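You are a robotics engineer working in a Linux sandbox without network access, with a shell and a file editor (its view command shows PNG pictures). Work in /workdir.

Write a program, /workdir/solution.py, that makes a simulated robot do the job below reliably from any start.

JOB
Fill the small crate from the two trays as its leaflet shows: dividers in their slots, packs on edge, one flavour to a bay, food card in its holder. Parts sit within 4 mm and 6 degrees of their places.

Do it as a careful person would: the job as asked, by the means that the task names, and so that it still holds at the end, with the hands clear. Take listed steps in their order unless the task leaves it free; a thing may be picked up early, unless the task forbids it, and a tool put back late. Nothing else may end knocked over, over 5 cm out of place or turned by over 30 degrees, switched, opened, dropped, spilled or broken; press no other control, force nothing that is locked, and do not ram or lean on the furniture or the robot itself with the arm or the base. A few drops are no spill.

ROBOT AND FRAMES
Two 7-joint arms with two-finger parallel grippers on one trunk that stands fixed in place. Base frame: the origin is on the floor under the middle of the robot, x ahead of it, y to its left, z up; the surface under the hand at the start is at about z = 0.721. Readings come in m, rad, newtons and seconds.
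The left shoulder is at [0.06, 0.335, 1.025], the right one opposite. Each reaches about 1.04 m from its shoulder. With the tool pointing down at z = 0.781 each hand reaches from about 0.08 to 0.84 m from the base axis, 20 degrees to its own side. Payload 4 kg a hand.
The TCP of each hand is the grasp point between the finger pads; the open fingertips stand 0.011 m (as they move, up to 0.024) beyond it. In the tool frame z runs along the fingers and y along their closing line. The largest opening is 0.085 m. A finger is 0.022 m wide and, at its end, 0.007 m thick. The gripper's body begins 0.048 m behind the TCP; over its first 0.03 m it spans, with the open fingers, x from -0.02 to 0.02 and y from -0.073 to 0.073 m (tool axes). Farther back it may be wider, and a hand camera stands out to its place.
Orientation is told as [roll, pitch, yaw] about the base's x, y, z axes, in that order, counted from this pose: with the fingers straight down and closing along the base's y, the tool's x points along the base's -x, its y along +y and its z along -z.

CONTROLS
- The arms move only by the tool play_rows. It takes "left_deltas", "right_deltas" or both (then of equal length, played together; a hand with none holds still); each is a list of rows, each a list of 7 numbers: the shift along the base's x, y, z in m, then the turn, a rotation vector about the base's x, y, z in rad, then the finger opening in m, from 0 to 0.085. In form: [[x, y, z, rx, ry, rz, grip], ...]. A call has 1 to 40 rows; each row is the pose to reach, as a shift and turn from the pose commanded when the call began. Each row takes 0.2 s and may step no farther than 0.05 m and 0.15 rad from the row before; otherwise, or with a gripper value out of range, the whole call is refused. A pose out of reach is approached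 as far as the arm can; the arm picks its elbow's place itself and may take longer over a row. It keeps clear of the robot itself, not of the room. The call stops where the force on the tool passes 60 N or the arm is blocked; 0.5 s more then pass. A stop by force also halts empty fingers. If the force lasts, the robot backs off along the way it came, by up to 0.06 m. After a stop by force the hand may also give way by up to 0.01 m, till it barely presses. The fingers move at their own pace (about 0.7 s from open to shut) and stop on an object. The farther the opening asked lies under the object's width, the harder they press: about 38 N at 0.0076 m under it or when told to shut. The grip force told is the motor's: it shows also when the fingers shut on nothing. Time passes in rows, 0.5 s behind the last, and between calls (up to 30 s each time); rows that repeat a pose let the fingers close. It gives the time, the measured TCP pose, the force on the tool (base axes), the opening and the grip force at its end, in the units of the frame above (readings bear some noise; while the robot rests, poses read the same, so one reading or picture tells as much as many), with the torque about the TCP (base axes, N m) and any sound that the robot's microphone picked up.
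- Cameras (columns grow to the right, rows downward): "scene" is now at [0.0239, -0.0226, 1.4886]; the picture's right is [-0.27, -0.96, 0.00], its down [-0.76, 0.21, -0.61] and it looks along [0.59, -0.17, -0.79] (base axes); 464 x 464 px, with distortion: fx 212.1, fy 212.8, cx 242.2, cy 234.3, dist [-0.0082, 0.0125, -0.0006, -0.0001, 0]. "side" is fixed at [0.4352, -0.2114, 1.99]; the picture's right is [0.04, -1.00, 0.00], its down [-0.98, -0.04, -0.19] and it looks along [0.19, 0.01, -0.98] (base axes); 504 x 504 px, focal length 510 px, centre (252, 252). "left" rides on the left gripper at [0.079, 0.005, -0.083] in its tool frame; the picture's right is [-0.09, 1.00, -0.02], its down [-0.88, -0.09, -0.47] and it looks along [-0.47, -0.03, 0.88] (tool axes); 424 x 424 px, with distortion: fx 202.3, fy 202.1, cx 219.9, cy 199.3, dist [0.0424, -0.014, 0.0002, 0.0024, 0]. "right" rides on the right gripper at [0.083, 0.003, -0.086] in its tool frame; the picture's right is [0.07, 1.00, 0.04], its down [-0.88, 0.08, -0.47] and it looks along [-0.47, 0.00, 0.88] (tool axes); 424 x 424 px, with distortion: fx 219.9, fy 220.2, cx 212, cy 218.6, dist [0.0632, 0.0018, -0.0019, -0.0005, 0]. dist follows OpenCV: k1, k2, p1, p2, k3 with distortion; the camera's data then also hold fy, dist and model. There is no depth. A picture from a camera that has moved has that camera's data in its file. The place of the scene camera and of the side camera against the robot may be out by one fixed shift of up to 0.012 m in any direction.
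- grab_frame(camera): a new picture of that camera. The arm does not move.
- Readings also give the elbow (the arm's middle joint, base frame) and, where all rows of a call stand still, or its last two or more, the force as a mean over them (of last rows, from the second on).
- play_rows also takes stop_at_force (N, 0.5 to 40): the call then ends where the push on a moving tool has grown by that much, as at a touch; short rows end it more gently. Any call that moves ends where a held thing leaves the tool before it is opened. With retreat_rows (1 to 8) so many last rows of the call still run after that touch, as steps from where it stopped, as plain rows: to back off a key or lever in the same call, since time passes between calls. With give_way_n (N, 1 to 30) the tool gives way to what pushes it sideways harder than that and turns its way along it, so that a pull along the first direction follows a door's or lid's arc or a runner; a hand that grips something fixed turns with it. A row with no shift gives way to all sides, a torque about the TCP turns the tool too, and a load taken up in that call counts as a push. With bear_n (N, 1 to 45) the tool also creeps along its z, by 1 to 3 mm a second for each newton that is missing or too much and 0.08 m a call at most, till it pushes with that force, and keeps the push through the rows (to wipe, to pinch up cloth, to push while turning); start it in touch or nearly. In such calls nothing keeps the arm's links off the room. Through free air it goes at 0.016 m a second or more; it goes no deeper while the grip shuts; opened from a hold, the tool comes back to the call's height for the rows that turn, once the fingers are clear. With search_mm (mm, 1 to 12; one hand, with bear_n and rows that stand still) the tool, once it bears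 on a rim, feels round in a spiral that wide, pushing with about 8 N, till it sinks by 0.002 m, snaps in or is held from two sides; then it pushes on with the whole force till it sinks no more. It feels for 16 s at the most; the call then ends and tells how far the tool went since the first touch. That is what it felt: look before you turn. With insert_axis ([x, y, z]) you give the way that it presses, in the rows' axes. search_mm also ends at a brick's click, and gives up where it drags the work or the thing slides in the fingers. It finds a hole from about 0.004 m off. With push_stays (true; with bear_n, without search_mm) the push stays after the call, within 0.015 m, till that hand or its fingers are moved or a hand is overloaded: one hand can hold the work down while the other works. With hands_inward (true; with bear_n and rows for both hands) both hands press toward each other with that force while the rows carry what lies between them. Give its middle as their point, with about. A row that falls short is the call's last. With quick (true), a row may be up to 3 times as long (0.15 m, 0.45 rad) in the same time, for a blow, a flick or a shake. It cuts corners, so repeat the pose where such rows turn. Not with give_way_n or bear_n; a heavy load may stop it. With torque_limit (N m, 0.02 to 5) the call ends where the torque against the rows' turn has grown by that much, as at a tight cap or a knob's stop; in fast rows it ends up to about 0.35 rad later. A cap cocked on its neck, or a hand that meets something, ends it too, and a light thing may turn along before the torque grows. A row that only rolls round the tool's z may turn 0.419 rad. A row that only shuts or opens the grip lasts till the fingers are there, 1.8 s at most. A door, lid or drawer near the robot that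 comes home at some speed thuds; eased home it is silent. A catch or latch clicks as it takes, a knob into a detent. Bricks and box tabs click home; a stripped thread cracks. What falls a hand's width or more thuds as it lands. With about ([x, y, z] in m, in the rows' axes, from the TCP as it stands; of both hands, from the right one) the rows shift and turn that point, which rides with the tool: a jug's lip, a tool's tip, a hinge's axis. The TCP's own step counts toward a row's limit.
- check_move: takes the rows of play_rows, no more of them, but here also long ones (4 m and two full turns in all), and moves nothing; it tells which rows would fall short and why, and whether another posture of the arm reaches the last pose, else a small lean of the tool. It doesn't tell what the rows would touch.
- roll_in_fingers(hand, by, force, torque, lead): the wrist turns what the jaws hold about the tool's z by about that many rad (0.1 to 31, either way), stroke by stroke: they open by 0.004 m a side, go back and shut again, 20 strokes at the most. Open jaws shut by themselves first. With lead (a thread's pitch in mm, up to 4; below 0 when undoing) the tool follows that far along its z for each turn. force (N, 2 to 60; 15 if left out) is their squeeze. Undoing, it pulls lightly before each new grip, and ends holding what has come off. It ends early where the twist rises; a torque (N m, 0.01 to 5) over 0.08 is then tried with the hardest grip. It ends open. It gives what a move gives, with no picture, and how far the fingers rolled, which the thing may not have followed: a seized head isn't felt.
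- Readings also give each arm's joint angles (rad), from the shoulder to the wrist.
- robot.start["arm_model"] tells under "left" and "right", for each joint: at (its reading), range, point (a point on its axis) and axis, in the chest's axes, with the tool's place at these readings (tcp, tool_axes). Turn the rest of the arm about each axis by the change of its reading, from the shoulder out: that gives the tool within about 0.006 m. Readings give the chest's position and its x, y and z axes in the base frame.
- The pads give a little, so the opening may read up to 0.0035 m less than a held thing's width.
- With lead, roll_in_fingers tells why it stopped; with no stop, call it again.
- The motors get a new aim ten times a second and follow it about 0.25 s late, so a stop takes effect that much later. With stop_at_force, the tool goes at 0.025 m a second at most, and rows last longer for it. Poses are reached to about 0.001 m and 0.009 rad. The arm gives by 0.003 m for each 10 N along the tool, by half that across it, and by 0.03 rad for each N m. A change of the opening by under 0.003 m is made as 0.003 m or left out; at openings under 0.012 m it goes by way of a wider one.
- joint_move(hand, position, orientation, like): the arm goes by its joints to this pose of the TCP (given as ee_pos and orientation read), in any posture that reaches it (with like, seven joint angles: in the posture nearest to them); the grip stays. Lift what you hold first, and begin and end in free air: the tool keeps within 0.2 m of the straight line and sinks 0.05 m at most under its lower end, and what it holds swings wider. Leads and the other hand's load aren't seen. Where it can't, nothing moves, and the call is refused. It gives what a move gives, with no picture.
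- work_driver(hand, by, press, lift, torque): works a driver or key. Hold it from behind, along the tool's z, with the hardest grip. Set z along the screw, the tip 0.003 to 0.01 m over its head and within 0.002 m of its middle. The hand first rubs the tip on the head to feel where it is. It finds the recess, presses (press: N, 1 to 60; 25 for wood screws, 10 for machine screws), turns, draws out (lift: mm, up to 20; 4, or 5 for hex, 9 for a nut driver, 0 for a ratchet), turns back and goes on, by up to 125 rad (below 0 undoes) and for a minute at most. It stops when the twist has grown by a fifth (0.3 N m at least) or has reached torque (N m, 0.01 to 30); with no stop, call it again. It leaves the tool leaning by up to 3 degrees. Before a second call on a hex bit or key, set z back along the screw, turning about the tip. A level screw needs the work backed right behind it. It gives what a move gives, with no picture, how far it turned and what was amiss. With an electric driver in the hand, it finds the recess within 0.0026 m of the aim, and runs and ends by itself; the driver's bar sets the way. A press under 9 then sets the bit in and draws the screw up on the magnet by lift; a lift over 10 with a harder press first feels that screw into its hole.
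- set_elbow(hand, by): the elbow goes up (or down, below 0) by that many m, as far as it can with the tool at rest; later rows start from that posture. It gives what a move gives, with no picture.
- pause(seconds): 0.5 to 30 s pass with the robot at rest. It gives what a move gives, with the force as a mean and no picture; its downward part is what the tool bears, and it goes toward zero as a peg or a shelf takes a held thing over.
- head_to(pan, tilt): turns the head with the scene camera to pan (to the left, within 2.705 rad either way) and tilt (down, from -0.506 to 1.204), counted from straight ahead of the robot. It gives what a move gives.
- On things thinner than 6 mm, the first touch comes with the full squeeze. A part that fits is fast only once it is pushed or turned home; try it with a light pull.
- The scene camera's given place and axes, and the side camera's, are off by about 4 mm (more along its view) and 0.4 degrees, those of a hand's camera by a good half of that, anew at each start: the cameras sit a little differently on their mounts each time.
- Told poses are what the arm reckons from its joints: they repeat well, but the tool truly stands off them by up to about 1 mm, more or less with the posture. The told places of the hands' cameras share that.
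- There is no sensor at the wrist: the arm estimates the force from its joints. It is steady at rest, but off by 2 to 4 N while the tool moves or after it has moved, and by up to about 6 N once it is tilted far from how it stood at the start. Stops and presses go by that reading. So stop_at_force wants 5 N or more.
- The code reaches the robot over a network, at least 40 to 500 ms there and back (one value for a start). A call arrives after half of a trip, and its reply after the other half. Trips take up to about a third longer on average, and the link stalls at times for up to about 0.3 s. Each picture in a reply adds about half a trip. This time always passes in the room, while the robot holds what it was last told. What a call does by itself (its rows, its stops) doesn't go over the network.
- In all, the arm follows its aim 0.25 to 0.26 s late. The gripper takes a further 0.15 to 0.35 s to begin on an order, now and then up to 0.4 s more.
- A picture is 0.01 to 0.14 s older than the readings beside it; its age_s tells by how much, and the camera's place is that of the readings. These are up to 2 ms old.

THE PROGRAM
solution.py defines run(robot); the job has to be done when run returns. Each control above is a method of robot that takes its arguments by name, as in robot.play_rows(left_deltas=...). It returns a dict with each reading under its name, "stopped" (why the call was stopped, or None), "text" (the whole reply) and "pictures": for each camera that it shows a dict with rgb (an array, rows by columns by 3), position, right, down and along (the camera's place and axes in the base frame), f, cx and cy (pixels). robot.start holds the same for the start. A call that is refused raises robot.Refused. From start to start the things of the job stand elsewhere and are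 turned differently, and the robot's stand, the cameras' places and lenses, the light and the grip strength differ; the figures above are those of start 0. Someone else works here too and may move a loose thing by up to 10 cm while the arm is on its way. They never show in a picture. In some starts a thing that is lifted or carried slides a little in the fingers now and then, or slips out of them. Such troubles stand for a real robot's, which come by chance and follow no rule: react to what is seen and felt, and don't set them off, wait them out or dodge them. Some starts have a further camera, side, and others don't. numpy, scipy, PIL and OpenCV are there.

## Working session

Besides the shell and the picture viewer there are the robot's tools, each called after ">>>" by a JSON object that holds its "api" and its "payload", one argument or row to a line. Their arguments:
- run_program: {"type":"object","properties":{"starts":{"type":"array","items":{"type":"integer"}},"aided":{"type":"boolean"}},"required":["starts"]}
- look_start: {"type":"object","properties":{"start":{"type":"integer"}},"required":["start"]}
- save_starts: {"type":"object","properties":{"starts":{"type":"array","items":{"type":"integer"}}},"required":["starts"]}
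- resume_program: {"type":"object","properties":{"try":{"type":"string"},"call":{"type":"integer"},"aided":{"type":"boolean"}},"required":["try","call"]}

Start 0 reads:
time: 0.0
left_ee_pos: [0.4916, 0.5299, 1.0278]
left_orientation: [0.002, 0.0, -0.002]
left_contact_force: [0.0, 0.0, 0.0]
left_moment: [0.0, 0.0, 0.0]
left_gripper_width: 0.0853
left_grasp_force: 0.0
left_joint angles: [0.051, 0.478, 0.778, 1.408, -0.333, 1.388, -2.409]
left_elbow: [0.258, 0.327, 1.396]
right_ee_pos: [0.4323, -0.3289, 1.0998]
right_orientation: [0.0, 0.0, 0.002]
right_contact_force: [0.0, 0.0, 0.0]
right_moment: [0.0, 0.0, 0.0]
right_gripper_width: 0.0853
right_grasp_force: 0.0
right_joint angles: [-0.941, 0.459, -1.449, 1.504, 0.456, 1.576, 2.653]
right_elbow: [0.1578, -0.4828, 1.405]
chest position: [-0.0001, -0.0002, 1.0249]
chest axes: [[1.0, 0.0004, 0.0], [-0.0004, 1.0, 0.0], [0.0, 0.0, 1.0]]
head pan, tilt: [-0.276, 0.911]
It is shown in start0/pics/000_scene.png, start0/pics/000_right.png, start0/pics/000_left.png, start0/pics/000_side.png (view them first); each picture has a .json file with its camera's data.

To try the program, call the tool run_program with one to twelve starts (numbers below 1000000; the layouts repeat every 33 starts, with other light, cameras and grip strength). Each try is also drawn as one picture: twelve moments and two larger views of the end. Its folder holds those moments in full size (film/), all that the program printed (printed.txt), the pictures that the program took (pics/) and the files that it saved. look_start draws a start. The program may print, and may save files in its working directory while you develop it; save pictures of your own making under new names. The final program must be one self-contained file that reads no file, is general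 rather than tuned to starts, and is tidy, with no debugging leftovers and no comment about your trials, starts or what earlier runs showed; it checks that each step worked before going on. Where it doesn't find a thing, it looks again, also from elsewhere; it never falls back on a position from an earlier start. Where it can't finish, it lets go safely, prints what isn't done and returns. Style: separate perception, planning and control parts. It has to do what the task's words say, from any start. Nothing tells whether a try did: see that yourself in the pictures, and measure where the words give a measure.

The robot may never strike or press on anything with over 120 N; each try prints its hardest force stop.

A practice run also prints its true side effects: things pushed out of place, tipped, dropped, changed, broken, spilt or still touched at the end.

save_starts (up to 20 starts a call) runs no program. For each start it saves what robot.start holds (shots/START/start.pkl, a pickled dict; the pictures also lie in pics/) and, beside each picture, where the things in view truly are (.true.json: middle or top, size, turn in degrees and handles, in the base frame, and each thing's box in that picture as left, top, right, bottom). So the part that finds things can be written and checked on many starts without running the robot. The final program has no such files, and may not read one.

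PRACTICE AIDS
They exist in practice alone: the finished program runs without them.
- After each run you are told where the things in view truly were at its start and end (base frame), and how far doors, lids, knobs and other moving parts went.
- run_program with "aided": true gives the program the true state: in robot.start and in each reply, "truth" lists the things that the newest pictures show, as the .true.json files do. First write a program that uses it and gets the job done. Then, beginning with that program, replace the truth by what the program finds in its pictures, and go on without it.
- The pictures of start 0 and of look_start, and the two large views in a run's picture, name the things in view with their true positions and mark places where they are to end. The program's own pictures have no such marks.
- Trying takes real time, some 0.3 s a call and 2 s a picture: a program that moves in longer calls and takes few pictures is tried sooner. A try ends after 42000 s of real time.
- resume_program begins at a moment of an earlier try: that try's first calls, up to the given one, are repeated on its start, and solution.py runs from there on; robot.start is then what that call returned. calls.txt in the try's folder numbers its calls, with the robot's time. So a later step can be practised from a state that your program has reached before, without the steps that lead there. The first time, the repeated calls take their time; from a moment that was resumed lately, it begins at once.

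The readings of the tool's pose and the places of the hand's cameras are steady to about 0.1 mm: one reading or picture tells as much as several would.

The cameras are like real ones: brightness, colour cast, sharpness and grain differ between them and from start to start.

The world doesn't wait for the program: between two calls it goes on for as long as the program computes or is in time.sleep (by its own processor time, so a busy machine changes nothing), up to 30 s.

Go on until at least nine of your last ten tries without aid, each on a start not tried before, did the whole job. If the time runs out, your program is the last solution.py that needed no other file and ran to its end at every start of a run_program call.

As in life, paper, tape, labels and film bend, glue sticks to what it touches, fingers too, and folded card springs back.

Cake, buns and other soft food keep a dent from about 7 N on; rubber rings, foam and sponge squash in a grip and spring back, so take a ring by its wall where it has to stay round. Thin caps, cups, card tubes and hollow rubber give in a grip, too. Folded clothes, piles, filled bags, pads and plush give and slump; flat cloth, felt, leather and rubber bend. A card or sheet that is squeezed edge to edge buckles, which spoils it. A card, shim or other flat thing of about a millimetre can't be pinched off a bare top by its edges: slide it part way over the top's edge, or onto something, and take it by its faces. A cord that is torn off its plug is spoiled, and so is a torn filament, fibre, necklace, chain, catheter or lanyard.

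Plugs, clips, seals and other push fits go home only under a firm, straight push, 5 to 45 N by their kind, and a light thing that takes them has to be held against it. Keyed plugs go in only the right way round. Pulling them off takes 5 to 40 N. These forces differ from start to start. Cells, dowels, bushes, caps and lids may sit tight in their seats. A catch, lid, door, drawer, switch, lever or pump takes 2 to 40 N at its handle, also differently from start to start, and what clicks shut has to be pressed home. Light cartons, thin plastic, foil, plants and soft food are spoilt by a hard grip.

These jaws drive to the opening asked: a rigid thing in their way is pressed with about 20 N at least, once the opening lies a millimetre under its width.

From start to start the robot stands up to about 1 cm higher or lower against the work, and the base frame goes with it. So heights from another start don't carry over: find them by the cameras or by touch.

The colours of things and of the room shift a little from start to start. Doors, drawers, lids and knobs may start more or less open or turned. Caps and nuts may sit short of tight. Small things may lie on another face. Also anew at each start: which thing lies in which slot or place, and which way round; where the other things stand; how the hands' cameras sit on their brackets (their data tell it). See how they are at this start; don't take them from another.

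```bash
cd /workdir; ls -laR . | head -50; cat start0/pics/*.json; nproc; free -g; python3 -c "import cv2, scipy, numpy; print(cv2.__version__, scipy.__version__, numpy.__version__)"
```

```text
.:
total 16
drwxr-xr-x  4 agent agent 4096 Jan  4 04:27 .
drwxr-xr-x 22 root  root  4096 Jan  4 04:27 ..
drwxr-xr-x  2 agent agent 4096 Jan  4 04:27 pics
drwxr-xr-x  3 agent agent 4096 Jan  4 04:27 start0

./pics:
total 8
drwxr-xr-x 2 agent agent 4096 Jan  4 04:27 .
drwxr-xr-x 4 agent agent 4096 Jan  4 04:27 ..

./start0:
total 12
drwxr-xr-x 3 agent agent 4096 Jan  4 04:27 .
drwxr-xr-x 4 agent agent 4096 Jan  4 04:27 ..
drwxr-xr-x 2 agent agent 4096 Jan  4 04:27 pics

./start0/pics:
total 1296
drwxr-xr-x 2 agent agent   4096 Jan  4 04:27 .
drwxr-xr-x 3 agent agent   4096 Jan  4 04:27 ..
-rw-r--r-- 1 agent agent    275 Jan  1  1970 000_left.json
-rw-r--r-- 1 agent agent 258433 Jan  1  1970 000_left.png
-rw-r--r-- 1 agent agent    280 Jan  1  1970 000_right.json
-rw-r--r-- 1 agent agent 283497 Jan  1  1970 000_right.png
-rw-r--r-- 1 agent agent    279 Jan  1  1970 000_scene.json
-rw-r--r-- 1 agent agent 307073 Jan  1  1970 000_scene.png
-rw-r--r-- 1 agent agent    197 Jan  1  1970 000_side.json
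-rw-r--r-- 1 agent agent 444081 Jan  1  1970 000_side.png
{"position": [0.4116, 0.534, 1.1097], "right": [0.0951, 0.9952, 0.0224], "down": [0.8774, -0.0944, 0.4705], "along": [0.4703, -0.0251, -0.8821], "f": 202.3, "cx": 219.9, "cy": 199.3, "fy": 202.1, "dist": [0.0424, -0.014, 0.0002, 0.0024, 0], "model": "radial", "age_s": 0.076}{"position": [0.3488, -0.3264, 1.1851], "right": [-0.0728, 0.9965, -0.0412], "down": [0.8772, 0.0837, 0.4728], "along": [0.4747, -0.0017, -0.8802], "f": 219.9, "cx": 212.0, "cy": 218.6, "fy": 220.2, "dist": [0.0632, 0.0018, -0.0019, -0.0005, 0], "model": "radial", "age_s": 0.075}{"position": [0.0239, -0.0226, 1.4886], "right": [-0.2722, -0.9623, 0.0], "down": [-0.7603, 0.215, -0.6129], "along": [0.5898, -0.1668, -0.7901], "f": 212.1, "cx": 242.2, "cy": 234.3, "fy": 212.8, "dist": [-0.0082, 0.0125, -0.0006, -0.0001, 0], "model": "radial", "age_s": 0.073}{"position": [0.4352, -0.2114, 1.99], "right": [0.0413, -0.9991, 0.0], "down": [-0.9808, -0.0405, -0.1906], "along": [0.1904, 0.0079, -0.9817], "f": 510.4, "cx": 252.0, "cy": 252.0, "age_s": 0.099}2
               total        used        free      shared  buff/cache   available
Mem:               3           0           3           0           0           3
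Swap:              0           0           0
4.12.0 1.16.1 2.3.5
```

View /workdir/start0/pics/000_scene.png

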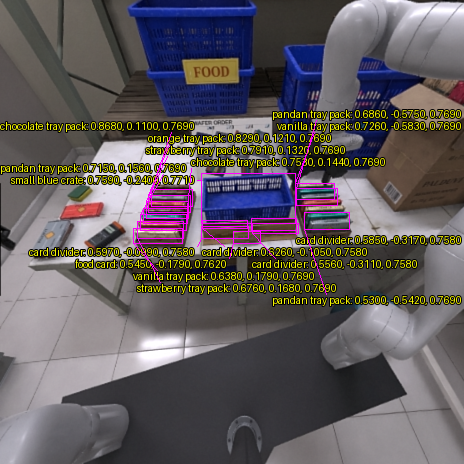

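View /workdir/start0/pics/000_right.png

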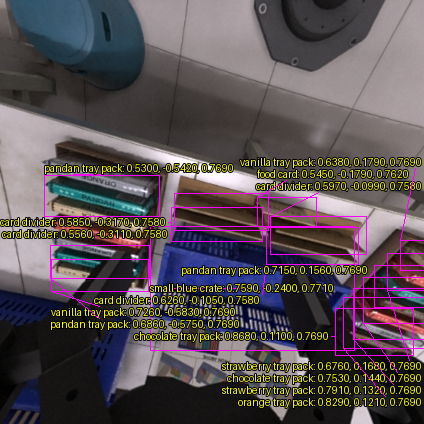

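View /workdir/start0/pics/000_left.png

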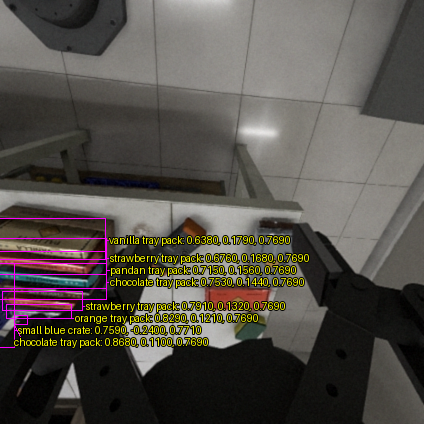

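View /workdir/start0/pics/000_side.png

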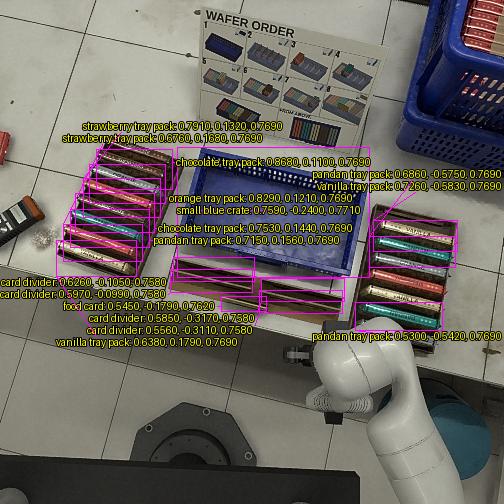

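>>> {"api": "save_starts", "payload": {
  "starts": [0,1,2,3,4,5,6,7,8,9,10,11,12,13,14,15,16,17,18,19]
}}

```text
shots/0: start.pkl, pics/000_scene.true.json, pics/000_right.true.json, pics/000_left.true.json, pics/000_side.true.json
shots/1: start.pkl, pics/000_scene.true.json, pics/000_right.true.json, pics/000_left.true.json, pics/000_side.true.json
shots/2: start.pkl, pics/000_scene.true.json, pics/000_right.true.json, pics/000_left.true.json, pics/000_side.true.json
shots/3: start.pkl, pics/000_scene.true.json, pics/000_right.true.json, pics/000_left.true.json, pics/000_side.true.json
shots/4: start.pkl, pics/000_scene.true.json, pics/000_right.true.json, pics/000_left.true.json, pics/000_side.true.json
shots/5: start.pkl, pics/000_scene.true.json, pics/000_right.true.json, pics/000_left.true.json, pics/000_side.true.json
shots/6: start.pkl, pics/000_scene.true.json, pics/000_right.true.json, pics/000_left.true.json, pics/000_side.true.json
shots/7: start.pkl, pics/000_scene.true.json, pics/000_right.true.json, pics/000_left.true.json, pics/000_side.true.json
shots/8: start.pkl, pics/000_scene.true.json, pics/000_right.true.json, pics/000_left.true.json, pics/000_side.true.json
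shots/9: start.pkl, pics/000_scene.true.json, pics/000_right.true.json, pics/000_left.true.json, pics/000_side.true.json
shots/10: start.pkl, pics/000_scene.true.json, pics/000_right.true.json, pics/000_left.true.json, pics/000_side.true.json
shots/11: start.pkl, pics/000_scene.true.json, pics/000_right.true.json, pics/000_left.true.json, pics/000_side.true.json
shots/12: start.pkl, pics/000_scene.true.json, pics/000_right.true.json, pics/000_left.true.json, pics/000_side.true.json
shots/13: start.pkl, pics/000_scene.true.json, pics/000_right.true.json, pics/000_left.true.json, pics/000_side.true.json
shots/14: start.pkl, pics/000_scene.true.json, pics/000_right.true.json, pics/000_left.true.json, pics/000_side.true.json
shots/15: start.pkl, pics/000_scene.true.json, pics/000_right.true.json, pics/000_left.true.json, pics/000_side.true.json
shots/16: start.pkl, pics/000_scene.true.json, pics/000_right.true.json, pics/000_left.true.json, pics/000_side.true.json
shots/17: start.pkl, pics/000_scene.true.json, pics/000_right.true.json, pics/000_left.true.json, pics/000_side.true.json
shots/18: start.pkl, pics/000_scene.true.json, pics/000_right.true.json, pics/000_left.true.json, pics/000_side.true.json
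shots/19: start.pkl, pics/000_scene.true.json, pics/000_right.true.json, pics/000_left.true.json, pics/000_side.true.json
```

>>> {"api": "save_starts", "payload": {
  "starts": [20,21,22,23,24,25,26,27,28,29,30,31,32]
}}

```text
shots/20: start.pkl, pics/000_scene.true.json, pics/000_right.true.json, pics/000_left.true.json, pics/000_side.true.json
shots/21: start.pkl, pics/000_scene.true.json, pics/000_right.true.json, pics/000_left.true.json, pics/000_side.true.json
shots/22: start.pkl, pics/000_scene.true.json, pics/000_right.true.json, pics/000_left.true.json, pics/000_side.true.json
shots/23: start.pkl, pics/000_scene.true.json, pics/000_right.true.json, pics/000_left.true.json, pics/000_side.true.json
shots/24: start.pkl, pics/000_scene.true.json, pics/000_right.true.json, pics/000_left.true.json, pics/000_side.true.json
shots/25: start.pkl, pics/000_scene.true.json, pics/000_right.true.json, pics/000_left.true.json, pics/000_side.true.json
shots/26: start.pkl, pics/000_scene.true.json, pics/000_right.true.json, pics/000_left.true.json, pics/000_side.true.json
shots/27: start.pkl, pics/000_scene.true.json, pics/000_right.true.json, pics/000_left.true.json, pics/000_side.true.json
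shots/28: start.pkl, pics/000_scene.true.json, pics/000_right.true.json, pics/000_left.true.json, pics/000_side.true.json
shots/29: start.pkl, pics/000_scene.true.json, pics/000_right.true.json, pics/000_left.true.json, pics/000_side.true.json
shots/30: start.pkl, pics/000_scene.true.json, pics/000_right.true.json, pics/000_left.true.json, pics/000_side.true.json
shots/31: start.pkl, pics/000_scene.true.json, pics/000_right.true.json, pics/000_left.true.json, pics/000_side.true.json
shots/32: start.pkl, pics/000_scene.true.json, pics/000_right.true.json, pics/000_left.true.json, pics/000_side.true.json
```

```bash
cd /workdir; ls -R shots/0 shots/5; cat shots/0/pics/000_side.true.json; echo; python3 -c "
import pickle
s=pickle.load(open('shots/0/start.pkl','rb'))
for k,v in s.items():
    if k=='pictures':
        for c,p in v.items(): print(c,{a:(b.shape if a=='rgb' else b) for a,b in p.items()})
    else: print(k,repr(v))
"
```

```text
shots/0:
pics
start.pkl

shots/0/pics:
000_left.json
000_left.png
000_left.true.json
000_right.json
000_right.png
000_right.true.json
000_scene.json
000_scene.png
000_scene.true.json
000_side.json
000_side.png
000_side.true.json

shots/5:
pics
start.pkl

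shots/5/pics:
000_left.json
000_left.png
000_left.true.json
000_right.json
000_right.png
000_right.true.json
000_scene.json
000_scene.png
000_scene.true.json
000_side.json
000_side.png
000_side.true.json
{"time_s": 0.0, "things": [{"name": "small blue crate", "centre": [0.759, -0.24, 0.771], "size": [0.412, 0.234, 0.1], "yaw": -101.0, "tilt": 0, "foot_top_z": [0.721, 0.821], "box": [177, 147, 369, 277]}, {"name": "card divider", "centre": [0.626, -0.105, 0.758], "size": [0.197, 0.004, 0.062], "yaw": -101.0, "tilt": 0, "foot_top_z": [0.727, 0.789], "box": [173, 257, 254, 281]}, {"name": "card divider", "centre": [0.585, -0.317, 0.758], "size": [0.197, 0.004, 0.062], "yaw": 79.0, "tilt": 0, "foot_top_z": [0.727, 0.789], "box": [261, 278, 344, 301]}, {"name": "card divider", "centre": [0.597, -0.099, 0.758], "size": [0.197, 0.004, 0.062], "yaw": -101.0, "tilt": 0, "foot_top_z": [0.727, 0.789], "box": [170, 269, 252, 292]}, {"name": "card divider", "centre": [0.556, -0.311, 0.758], "size": [0.197, 0.004, 0.062], "yaw": 79.0, "tilt": 0, "foot_top_z": [0.727, 0.789], "box": [259, 290, 342, 313]}, {"name": "food card", "centre": [0.545, -0.179, 0.762], "size": [0.11, 0.002, 0.07], "yaw": 78.0, "tilt": 0, "foot_top_z": [0.727, 0.797], "box": [221, 296, 266, 311]}, {"name": "vanilla tray pack", "centre": [0.638, 0.179, 0.769], "size": [0.186, 0.021, 0.088], "yaw": -107.0, "tilt": 0, "foot_top_z": [0.725, 0.813], "box": [56, 240, 136, 276]}, {"name": "strawberry tray pack", "centre": [0.676, 0.168, 0.769], "size": [0.186, 0.021, 0.088], "yaw": -107.0, "tilt": 0, "foot_top_z": [0.725, 0.813], "box": [63, 224, 142, 261]}, {"name": "pandan tray pack", "centre": [0.715, 0.156, 0.769], "size": [0.186, 0.021, 0.088], "yaw": -107.0, "tilt": 0, "foot_top_z": [0.725, 0.813], "box": [70, 209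, 149, 247]}, {"name": "chocolate tray pack", "centre": [0.753, 0.144, 0.769], "size": [0.186, 0.021, 0.088], "yaw": -107.0, "tilt": 0, "foot_top_z": [0.725, 0.813], "box": [75, 193, 154, 232]}, {"name": "strawberry tray pack", "centre": [0.791, 0.132, 0.769], "size": [0.186, 0.021, 0.088], "yaw": -107.0, "tilt": 0, "foot_top_z": [0.725, 0.813], "box": [83, 178, 160, 217]}, {"name": "orange tray pack", "centre": [0.829, 0.121, 0.769], "size": [0.186, 0.021, 0.088], "yaw": -107.0, "tilt": 0, "foot_top_z": [0.725, 0.813], "box": [89, 164, 165, 203]}, {"name": "vanilla tray pack", "centre": [0.726, -0.583, 0.769], "size": [0.186, 0.021, 0.088], "yaw": -102.0, "tilt": 0, "foot_top_z": [0.725, 0.813], "box": [373, 220, 457, 251]}, {"name": "pandan tray pack", "centre": [0.686, -0.575, 0.769], "size": [0.186, 0.021, 0.088], "yaw": -102.0, "tilt": 0, "foot_top_z": [0.725, 0.813], "box": [369, 236, 455, 267]}, {"name": "chocolate tray pack", "centre": [0.868, 0.11, 0.769], "size": [0.186, 0.021, 0.088], "yaw": 73.0, "tilt": 0, "foot_top_z": [0.725, 0.813], "box": [96, 149, 172, 189]}, {"name": "pandan tray pack", "centre": [0.53, -0.542, 0.769], "size": [0.186, 0.021, 0.088], "yaw": 79.0, "tilt": 0, "foot_top_z": [0.725, 0.813], "box": [355, 302, 442, 330]}]}
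stopped None
text 'time: 0.0\nleft_ee_pos: [0.4916, 0.5299, 1.0278]\nleft_orientation: [0.002, 0.0, -0.002]\nleft_contact_force: [0.0, 0.0, 0.0]\nleft_moment: [0.0, 0.0, 0.0]\nleft_gripper_width: 0.0853\nleft_grasp_force: 0.0\nleft_joint angles: [0.051, 0.478, 0.778, 1.408, -0.333, 1.388, -2.409]\nleft_elbow: [0.258, 0.327, 1.396]\nright_ee_pos: [0.4323, -0.3289, 1.0998]\nright_orientation: [0.0, 0.0, 0.002]\nright_contact_force: [0.0, 0.0, 0.0]\nright_moment: [0.0, 0.0, 0.0]\nright_gripper_width: 0.0853\nright_grasp_force: 0.0\nright_joint angles: [-0.941, 0.459, -1.449, 1.504, 0.456, 1.576, 2.653]\nright_elbow: [0.1578, -0.4828, 1.405]\nchest position: [-0.0001, -0.0002, 1.0249]\nchest axes: [[1.0, 0.0004, 0.0], [-0.0004, 1.0, 0.0], [0.0, 0.0, 1.0]]\nhead pan, tilt: [-0.276, 0.911]'
time 0.0
left_ee_pos [0.4916, 0.5299, 1.0278]
left_orientation [0.002, 0.0, -0.002]
left_contact_force [0.0, 0.0, 0.0]
left_moment [0.0, 0.0, 0.0]
left_gripper_width 0.0853
left_grasp_force 0.0
left_joint angles [0.051, 0.478, 0.778, 1.408, -0.333, 1.388, -2.409]
left_elbow [0.258, 0.327, 1.396]
right_ee_pos [0.4323, -0.3289, 1.0998]
right_orientation [0.0, 0.0, 0.002]
right_contact_force [0.0, 0.0, 0.0]
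right_moment [0.0, 0.0, 0.0]
right_gripper_width 0.0853
right_grasp_force 0.0
right_joint angles [-0.941, 0.459, -1.449, 1.504, 0.456, 1.576, 2.653]
right_elbow [0.1578, -0.4828, 1.405]
chest position [-0.0001, -0.0002, 1.0249]
chest axes [[1.0, 0.0004, 0.0], [-0.0004, 1.0, 0.0], [0.0, 0.0, 1.0]]
head pan, tilt [-0.276, 0.911]
scene {'position': array([ 0.0239, -0.0226,  1.4886]), 'right': array([-0.2722, -0.9623,  0.    ]), 'down': array([-0.7603,  0.215 , -0.6129]), 'along': array([ 0.5898, -0.1668, -0.7901]), 'f': 212.1, 'cx': 242.2, 'cy': 234.3, 'fy': 212.8, 'dist': array([-0.0082,  0.0125, -0.0006, -0.0001,  0.    ]), 'model': 'radial', 'age_s': 0.073, 'rgb': (464, 464, 3)}
right {'position': array([ 0.3488, -0.3264,  1.1851]), 'right': array([-0.0728,  0.9965, -0.0412]), 'down': array([0.8772, 0.0837, 0.4728]), 'along': array([ 0.4747, -0.0017, -0.8802]), 'f': 219.9, 'cx': 212.0, 'cy': 218.6, 'fy': 220.2, 'dist': array([ 0.0632,  0.0018, -0.0019, -0.0005,  0.    ]), 'model': 'radial', 'age_s': 0.075, 'rgb': (424, 424, 3)}
left {'position': array([0.4116, 0.534 , 1.1097]), 'right': array([0.0951, 0.9952, 0.0224]), 'down': array([ 0.8774, -0.0944,  0.4705]), 'along': array([ 0.4703, -0.0251, -0.8821]), 'f': 202.3, 'cx': 219.9, 'cy': 199.3, 'fy': 202.1, 'dist': array([ 0.0424, -0.014 ,  0.0002,  0.0024,  0.    ]), 'model': 'radial', 'age_s': 0.076, 'rgb': (424, 424, 3)}
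side {'position': array([ 0.4352, -0.2114,  1.99  ]), 'right': array([ 0.0413, -0.9991,  0.    ]), 'down': array([-0.9808, -0.0405, -0.1906]), 'along': array([ 0.1904,  0.0079, -0.9817]), 'f': 510.4, 'cx': 252.0, 'cy': 252.0, 'age_s': 0.099, 'rgb': (504, 504, 3)}
arm_model {'left': {'at': [0.04974, 0.47892, 0.77842, 1.40935, -0.33336, 1.38771, -2.40786], 'range': [[-3.05433, 3.05433], [-2.19911, 2.19911], [-3.05433, 3.05433], [0.03491, 2.53073], [-3.05433, 3.05433], [-2.04204, 2.04204], [-3.05433, 3.05433]], 'point': [[0.06, 0.33, -0.1284], [0.0603, 0.3354, 0.0], [0.1574, 0.3369, 0.1867], [0.258, 0.3274, 0.3714], [0.4142, 0.4596, 0.3315], [0.4918, 0.5292, 0.3123], [0.4918, 0.5294, 0.1449]], 'axis': [[0.0, 0.0, -1.0], [0.0497, 0.9988, 0.0], [0.4602, -0.0229, 0.8875], [-0.5869, 0.7422, 0.3235], [0.7314, 0.6574, -0.1812], [-0.6682, 0.744, 0.0019], [-0.0006, 0.0021, -1.0]], 'slides': [False, False, False, False, False, False, False], 'tcp': [0.4917, 0.5297, 0.0028], 'tool_axes': [[-1.0, 0.0019, 0.0006], [0.0019, 1.0, 0.0021], [-0.0006, 0.0021, -1.0]]}, 'right': {'at': [-0.94143, 0.45902, -1.44793, 1.50465, 0.45536, 1.57516, 2.65238], 'range': [[-3.05433, 3.05433], [-2.19911, 2.19911], [-3.05433, 3.05433], [0.03491, 2.53073], [-3.05433, 3.05433], [-2.04204, 2.04204], [-3.05433, 3.05433]], 'point': [[0.06, -0.33, -0.1284], [0.0557, -0.3332, 0.0], [0.1054, -0.4123, 0.1886], [0.1575, -0.4826, 0.38], [0.3387, -0.3794, 0.3839], [0.4321, -0.3294, 0.3844], [0.4321, -0.3292, 0.217]], 'axis': [[0.0, 0.0, 1.0], [0.8084, 0.5886, 0.0], [-0.2608, 0.3582, -0.8965], [-0.4247, 0.7914, 0.4397], [-0.8823, -0.4706, -0.0051], [-0.4706, 0.8823, 0.0], [-0.0007, -0.0003, 1.0]], 'slides': [False, False, False, False, False, False, False], 'tcp': [0.4322, -0.3292, 0.0749], 'tool_axes': [[-1.0, -0.0007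, -0.0007], [-0.0007, 1.0, 0.0003], [0.0007, 0.0003, -1.0]]}}
```

```bash
cd /workdir; mkdir -p v; cat > up.py <<'E'
import sys,cv2
a=sys.argv
im=cv2.imread(a[1])
if len(a)>4:
    l,t,r,b=map(int,a[4:8]); im=im[t:b,l:r]
s=float(a[3])
cv2.imwrite(a[2],cv2.resize(im,None,fx=s,fy=s,interpolation=cv2.INTER_CUBIC))
E
python3 up.py shots/0/pics/000_side.png v/a.png 3 30 0 480 360; python3 up.py shots/0/pics/000_scene.png v/b.png 4 100 80 400 280; python3 up.py shots/0/pics/000_right.png v/c.png 2.5; ls shots/*/pics/000_side.png
```

```text
shots/0/pics/000_side.png
shots/1/pics/000_side.png
shots/10/pics/000_side.png
shots/11/pics/000_side.png
shots/12/pics/000_side.png
shots/13/pics/000_side.png
shots/14/pics/000_side.png
shots/15/pics/000_side.png
shots/16/pics/000_side.png
shots/17/pics/000_side.png
shots/18/pics/000_side.png
shots/19/pics/000_side.png
shots/2/pics/000_side.png
shots/20/pics/000_side.png
shots/21/pics/000_side.png
shots/22/pics/000_side.png
shots/23/pics/000_side.png
shots/24/pics/000_side.png
shots/25/pics/000_side.png
shots/26/pics/000_side.png
shots/27/pics/000_side.png
shots/28/pics/000_side.png
shots/29/pics/000_side.png
shots/3/pics/000_side.png
shots/30/pics/000_side.png
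shots/31/pics/000_side.png
shots/32/pics/000_side.png
shots/4/pics/000_side.png
shots/5/pics/000_side.png
shots/6/pics/000_side.png
shots/7/pics/000_side.png
shots/8/pics/000_side.png
shots/9/pics/000_side.png
```

View /workdir/v/a.png

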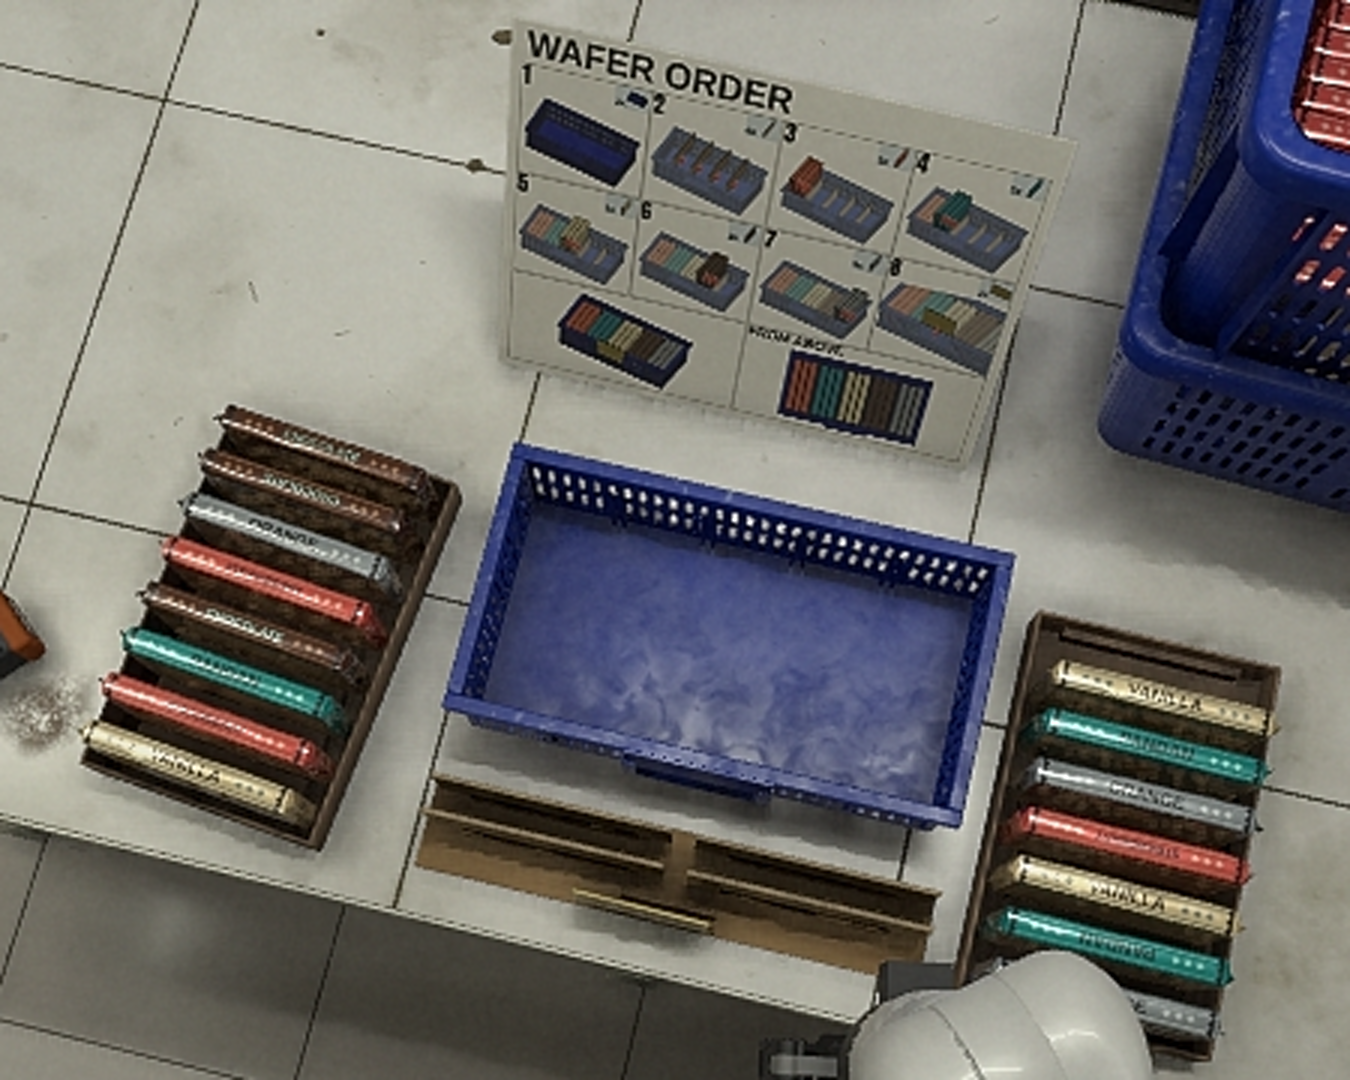

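View /workdir/v/b.png

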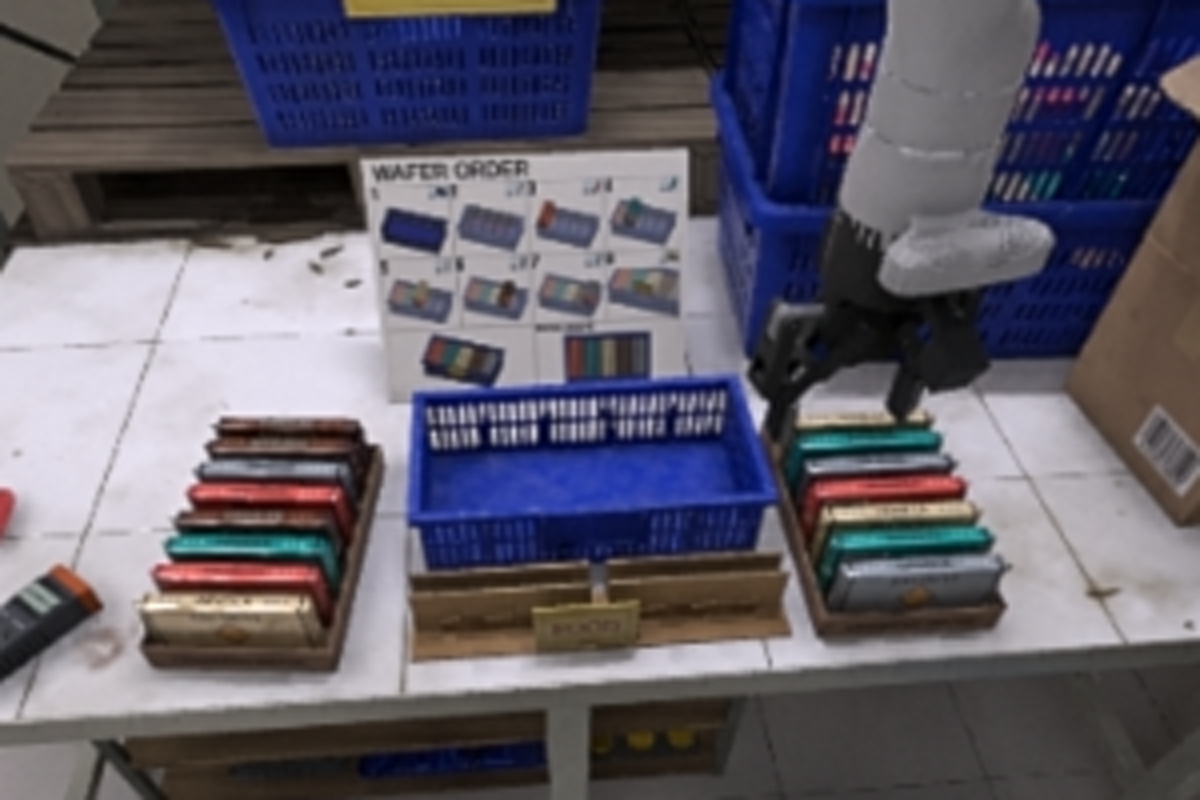

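View /workdir/v/c.png

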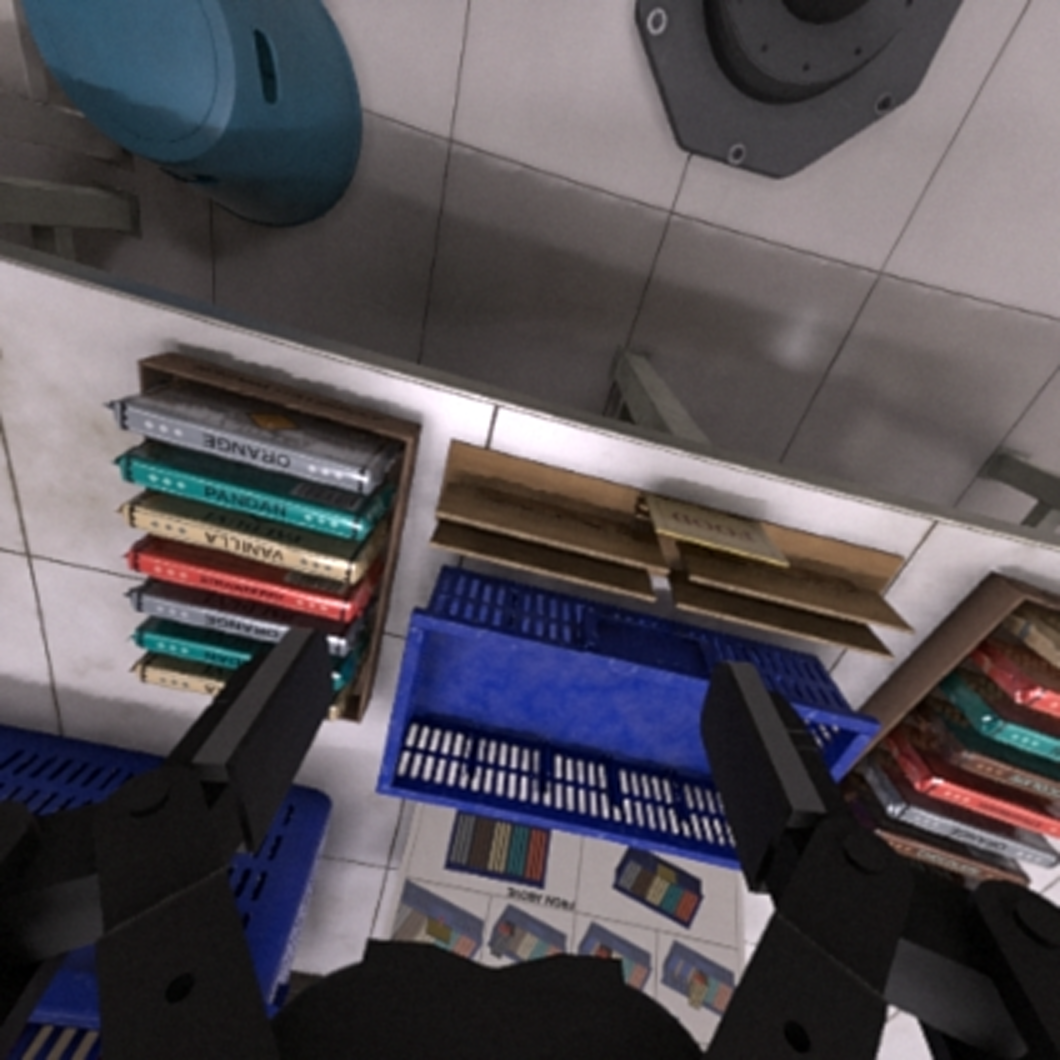

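```bash
cd /workdir; cat > mont.py <<'E'
import cv2,numpy as np,sys
def mont(ims,cols):
    h=max(i.shape[0] for i in ims);w=max(i.shape[1] for i in ims)
    rows=(len(ims)+cols-1)//cols
    M=np.zeros((rows*h,cols*w,3),np.uint8)
    for k,i in enumerate(ims):
        M[k//cols*h:k//cols*h+i.shape[0],k%cols*w:k%cols*w+i.shape[1]]=i
    return M
if __name__=='__main__':
    out=sys.argv[1];cols=int(sys.argv[2]);s=float(sys.argv[3])
    ims=[]
    for f in sys.argv[4:]:
        im=cv2.imread(f); im=cv2.resize(im,None,fx=s,fy=s,interpolation=cv2.INTER_CUBIC)
        cv2.putText(im,f[-28:],(3,14),0,0.45,(0,255,255),1)
        ims.append(im)
    cv2.imwrite(out,mont(ims,cols))
E
python3 mont.py v/a.png 4 1 shots/{1,2,3,4,5,6,7,8,9,10,11,12}/pics/000_side.png;python3 mont.py v/b.png 4 1 shots/{1,2,3,4,5,6,7,8,9,10,11,12}/pics/000_scene.png
python3 - <<'E'
import json,pickle,numpy as np
for s in range(33):
    th={}
    for c in ['scene','side','left','right']:
        for t in json.load(open(f'shots/{s}/pics/000_{c}.true.json'))['things']:
            th[(t['name'],tuple(t['centre']))]=t
    st=pickle.load(open(f'shots/{s}/start.pkl','rb'))
    cr=[t for t in th.values() if 'crate' in t['name']]
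    print(s,len(th),list(st['pictures']),[(t['centre'],t['size'],t['yaw']) for t in cr], st['left_ee_pos'],st['right_ee_pos'],st['head pan, tilt'])
    if s<3: print(set((t['name'],tuple(t['size'])) for t in th.values()))
E
```

```text
0 16 ['scene', 'right', 'left', 'side'] [([0.759, -0.24, 0.771], [0.412, 0.234, 0.1], -101.0)] [0.4916, 0.5299, 1.0278] [0.4323, -0.3289, 1.0998] [-0.276, 0.911]
{('vanilla tray pack', (0.186, 0.021, 0.088)), ('strawberry tray pack', (0.186, 0.021, 0.088)), ('card divider', (0.197, 0.004, 0.062)), ('chocolate tray pack', (0.186, 0.021, 0.088)), ('orange tray pack', (0.186, 0.021, 0.088)), ('pandan tray pack', (0.186, 0.021, 0.088)), ('food card', (0.11, 0.002, 0.07)), ('small blue crate', (0.412, 0.234, 0.1))}
1 16 ['scene', 'right', 'left', 'side'] [([0.688, 0.147, 0.767], [0.412, 0.234, 0.1], -77.0)] [0.4151, 0.1979, 1.0999] [0.4402, -0.134, 1.0741] [0.218, 0.88]
{('vanilla tray pack', (0.186, 0.021, 0.088)), ('strawberry tray pack', (0.186, 0.021, 0.088)), ('card divider', (0.197, 0.004, 0.062)), ('chocolate tray pack', (0.186, 0.021, 0.088)), ('orange tray pack', (0.186, 0.021, 0.088)), ('pandan tray pack', (0.186, 0.021, 0.088)), ('food card', (0.11, 0.002, 0.07)), ('small blue crate', (0.412, 0.234, 0.1))}
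2 16 ['scene', 'right', 'left', 'side'] [([0.684, 0.12, 0.769], [0.412, 0.234, 0.1], -83.0)] [0.443, 0.3145, 1.0779] [0.5214, -0.1536, 1.021] [0.147, 0.878]
{('vanilla tray pack', (0.186, 0.021, 0.088)), ('strawberry tray pack', (0.186, 0.021, 0.088)), ('card divider', (0.197, 0.004, 0.062)), ('chocolate tray pack', (0.186, 0.021, 0.088)), ('orange tray pack', (0.186, 0.021, 0.088)), ('pandan tray pack', (0.186, 0.021, 0.088)), ('food card', (0.11, 0.002, 0.07)), ('small blue crate', (0.412, 0.234, 0.1))}
3 16 ['scene', 'right', 'left', 'side'] [([0.616, -0.141, 0.767], [0.412, 0.234, 0.1], -102.0)] [0.5395, 0.0702, 1.0935] [0.4646, -0.283, 1.0311] [-0.204, 0.923]
4 16 ['scene', 'right', 'left', 'side'] [([0.603, 0.103, 0.766], [0.412, 0.234, 0.1], -76.0)] [0.5048, 0.2024, 1.0185] [0.4897, -0.237, 1.0674] [0.148, 0.871]
5 16 ['scene', 'right', 'left', 'side'] [([0.7, 0.029, 0.779], [0.412, 0.234, 0.1], -84.0)] [0.5314, 0.113, 1.0036] [0.4697, -0.2741, 1.0624] [0.028, 1.002]
6 16 ['scene', 'right', 'left', 'side'] [([0.746, 0.112, 0.773], [0.412, 0.234, 0.1], -82.0)] [0.4751, 0.2648, 1.0978] [0.4488, -0.1026, 1.091] [0.079, 0.993]
7 16 ['scene', 'right', 'left', 'side'] [([0.658, 0.058, 0.77], [0.412, 0.234, 0.1], -86.0)] [0.4989, 0.215, 1.0062] [0.4341, -0.1536, 1.1001] [0.108, 0.911]
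8 16 ['scene', 'right', 'left', 'side'] [([0.716, -0.121, 0.766], [0.412, 0.234, 0.1], -91.0)] [0.4452, 0.1147, 1.0525] [0.516, -0.4088, 1.0286] [-0.152, 0.86]
9 16 ['scene', 'right', 'left', 'side'] [([0.678, -0.008, 0.773], [0.412, 0.234, 0.1], -86.0)] [0.5399, 0.0621, 1.0624] [0.5065, -0.3693, 1.0258] [-0.023, 0.806]
10 16 ['scene', 'right', 'left', 'side'] [([0.727, -0.092, 0.777], [0.412, 0.234, 0.1], -91.0)] [0.4532, 0.0758, 1.0796] [0.397, -0.2323, 1.1051] [-0.126, 0.855]
11 16 ['scene', 'right', 'left', 'side'] [([0.711, 0.022, 0.771], [0.412, 0.234, 0.1], -94.0)] [0.469, 0.3377, 1.0951] [0.4535, -0.0751, 1.0439] [0.099, 0.922]
12 16 ['scene', 'right', 'left', 'side'] [([0.597, 0.099, 0.769], [0.412, 0.234, 0.1], -77.0)] [0.4982, 0.2168, 1.0122] [0.4752, -0.2645, 1.0887] [0.131, 0.859]
13 16 ['scene', 'right', 'left', 'side'] [([0.745, -0.075, 0.765], [0.412, 0.234, 0.1], -93.0)] [0.4485, 0.0987, 1.091] [0.5315, -0.2989, 0.9954] [-0.049, 0.81]
14 16 ['scene', 'right', 'left', 'side'] [([0.736, 0.001, 0.771], [0.412, 0.234, 0.1], -80.0)] [0.5007, 0.2129, 1.0238] [0.426, -0.1713, 1.0892] [0.077, 0.766]
15 16 ['scene', 'right', 'left', 'side'] [([0.645, 0.011, 0.767], [0.412, 0.234, 0.1], -87.0)] [0.4541, 0.0721, 1.0236] [0.4999, -0.3782, 1.0376] [0.016, 0.815]
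16 16 ['scene', 'right', 'left', 'side'] [([0.686, -0.085, 0.775], [0.412, 0.234, 0.1], -97.0)] [0.4474, 0.1056, 1.1077] [0.3986, -0.2275, 1.0983] [-0.038, 0.805]
17 16 ['scene', 'right', 'left', 'side'] [([0.639, 0.217, 0.768], [0.412, 0.234, 0.1], -76.0)] [0.4411, 0.3173, 1.0512] [0.3761, 0.0012, 1.0112] [0.276, 0.834]
18 16 ['scene', 'right', 'left', 'side'] [([0.657, -0.039, 0.775], [0.412, 0.234, 0.1], -88.0)] [0.4797, 0.2538, 1.0523] [0.4492, -0.0994, 1.0565] [-0.086, 0.904]
19 16 ['scene', 'right', 'left', 'side'] [([0.766, -0.211, 0.762], [0.412, 0.234, 0.1], -99.0)] [0.376, 0.0119, 1.0537] [0.4197, -0.3454, 1.0697] [-0.25, 0.679]
20 16 ['scene', 'right', 'left', 'side'] [([0.669, -0.175, 0.761], [0.412, 0.234, 0.1], -102.0)] [0.5325, 0.1076, 0.9913] [0.4741, -0.3476, 1.0626] [-0.253, 0.897]
21 16 ['scene', 'right', 'left', 'side'] [([0.756, -0.208, 0.76], [0.412, 0.234, 0.1], -100.0)] [0.5428, 0.0247, 1.0749] [0.5015, -0.5786, 1.0657] [-0.201, 0.873]
22 16 ['scene', 'right', 'left', 'side'] [([0.646, -0.108, 0.779], [0.412, 0.234, 0.1], -90.0)] [0.3743, 0.039, 1.0598] [0.4211, -0.3432, 1.1106] [-0.164, 0.908]
23 16 ['scene', 'right', 'left', 'side'] [([0.741, -0.221, 0.778], [0.412, 0.234, 0.1], -97.0)] [0.3756, 0.024, 1.0253] [0.5119, -0.4692, 1.005] [-0.267, 0.969]
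24 16 ['scene', 'right', 'left', 'side'] [([0.699, -0.074, 0.779], [0.412, 0.234, 0.1], -93.0)] [0.4465, 0.108, 1.1102] [0.5267, -0.3398, 1.0133] [-0.096, 0.988]
25 16 ['scene', 'right', 'left', 'side'] [([0.65, -0.006, 0.763], [0.412, 0.234, 0.1], -82.0)] [0.4241, 0.1797, 1.0756] [0.4237, -0.1781, 1.0686] [-0.017, 0.974]
26 16 ['scene', 'right', 'left', 'side'] [([0.724, 0.162, 0.778], [0.412, 0.234, 0.1], -80.0)] [0.4721, 0.2694, 1.0085] [0.4481, -0.1023, 1.1029] [0.241, 0.885]
27 16 ['scene', 'right', 'left', 'side'] [([0.672, -0.096, 0.768], [0.412, 0.234, 0.1], -97.0)] [0.4552, 0.0649, 1.079] [0.4182, -0.3482, 1.0725] [-0.091, 0.894]
28 16 ['scene', 'right', 'left', 'side'] [([0.729, -0.017, 0.768], [0.412, 0.234, 0.1], -85.0)] [0.423, 0.1815, 1.0957] [0.4301, -0.1632, 1.0945] [-0.042, 0.869]
29 16 ['scene', 'right', 'left', 'side'] [([0.696, 0.148, 0.763], [0.412, 0.234, 0.1], -81.0)] [0.4486, 0.3074, 1.0374] [0.4532, -0.0758, 1.0557] [0.197, 0.885]
30 16 ['scene', 'right', 'left', 'side'] [([0.669, -0.187, 0.778], [0.412, 0.234, 0.1], -98.0)] [0.5431, 0.019, 1.0909] [0.5272, -0.5121, 1.0261] [-0.258, 0.89]
31 16 ['scene', 'right', 'left', 'side'] [([0.609, 0.068, 0.761], [0.412, 0.234, 0.1], -86.0)] [0.4854, 0.2441, 1.0239] [0.5308, -0.1166, 1.0243] [0.138, 0.873]
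32 16 ['scene', 'right', 'left', 'side'] [([0.644, -0.224, 0.776], [0.412, 0.234, 0.1], -98.0)] [0.3754, 0.0241, 1.0325] [0.4935, -0.4119, 1.0274] [-0.3, 0.906]
```

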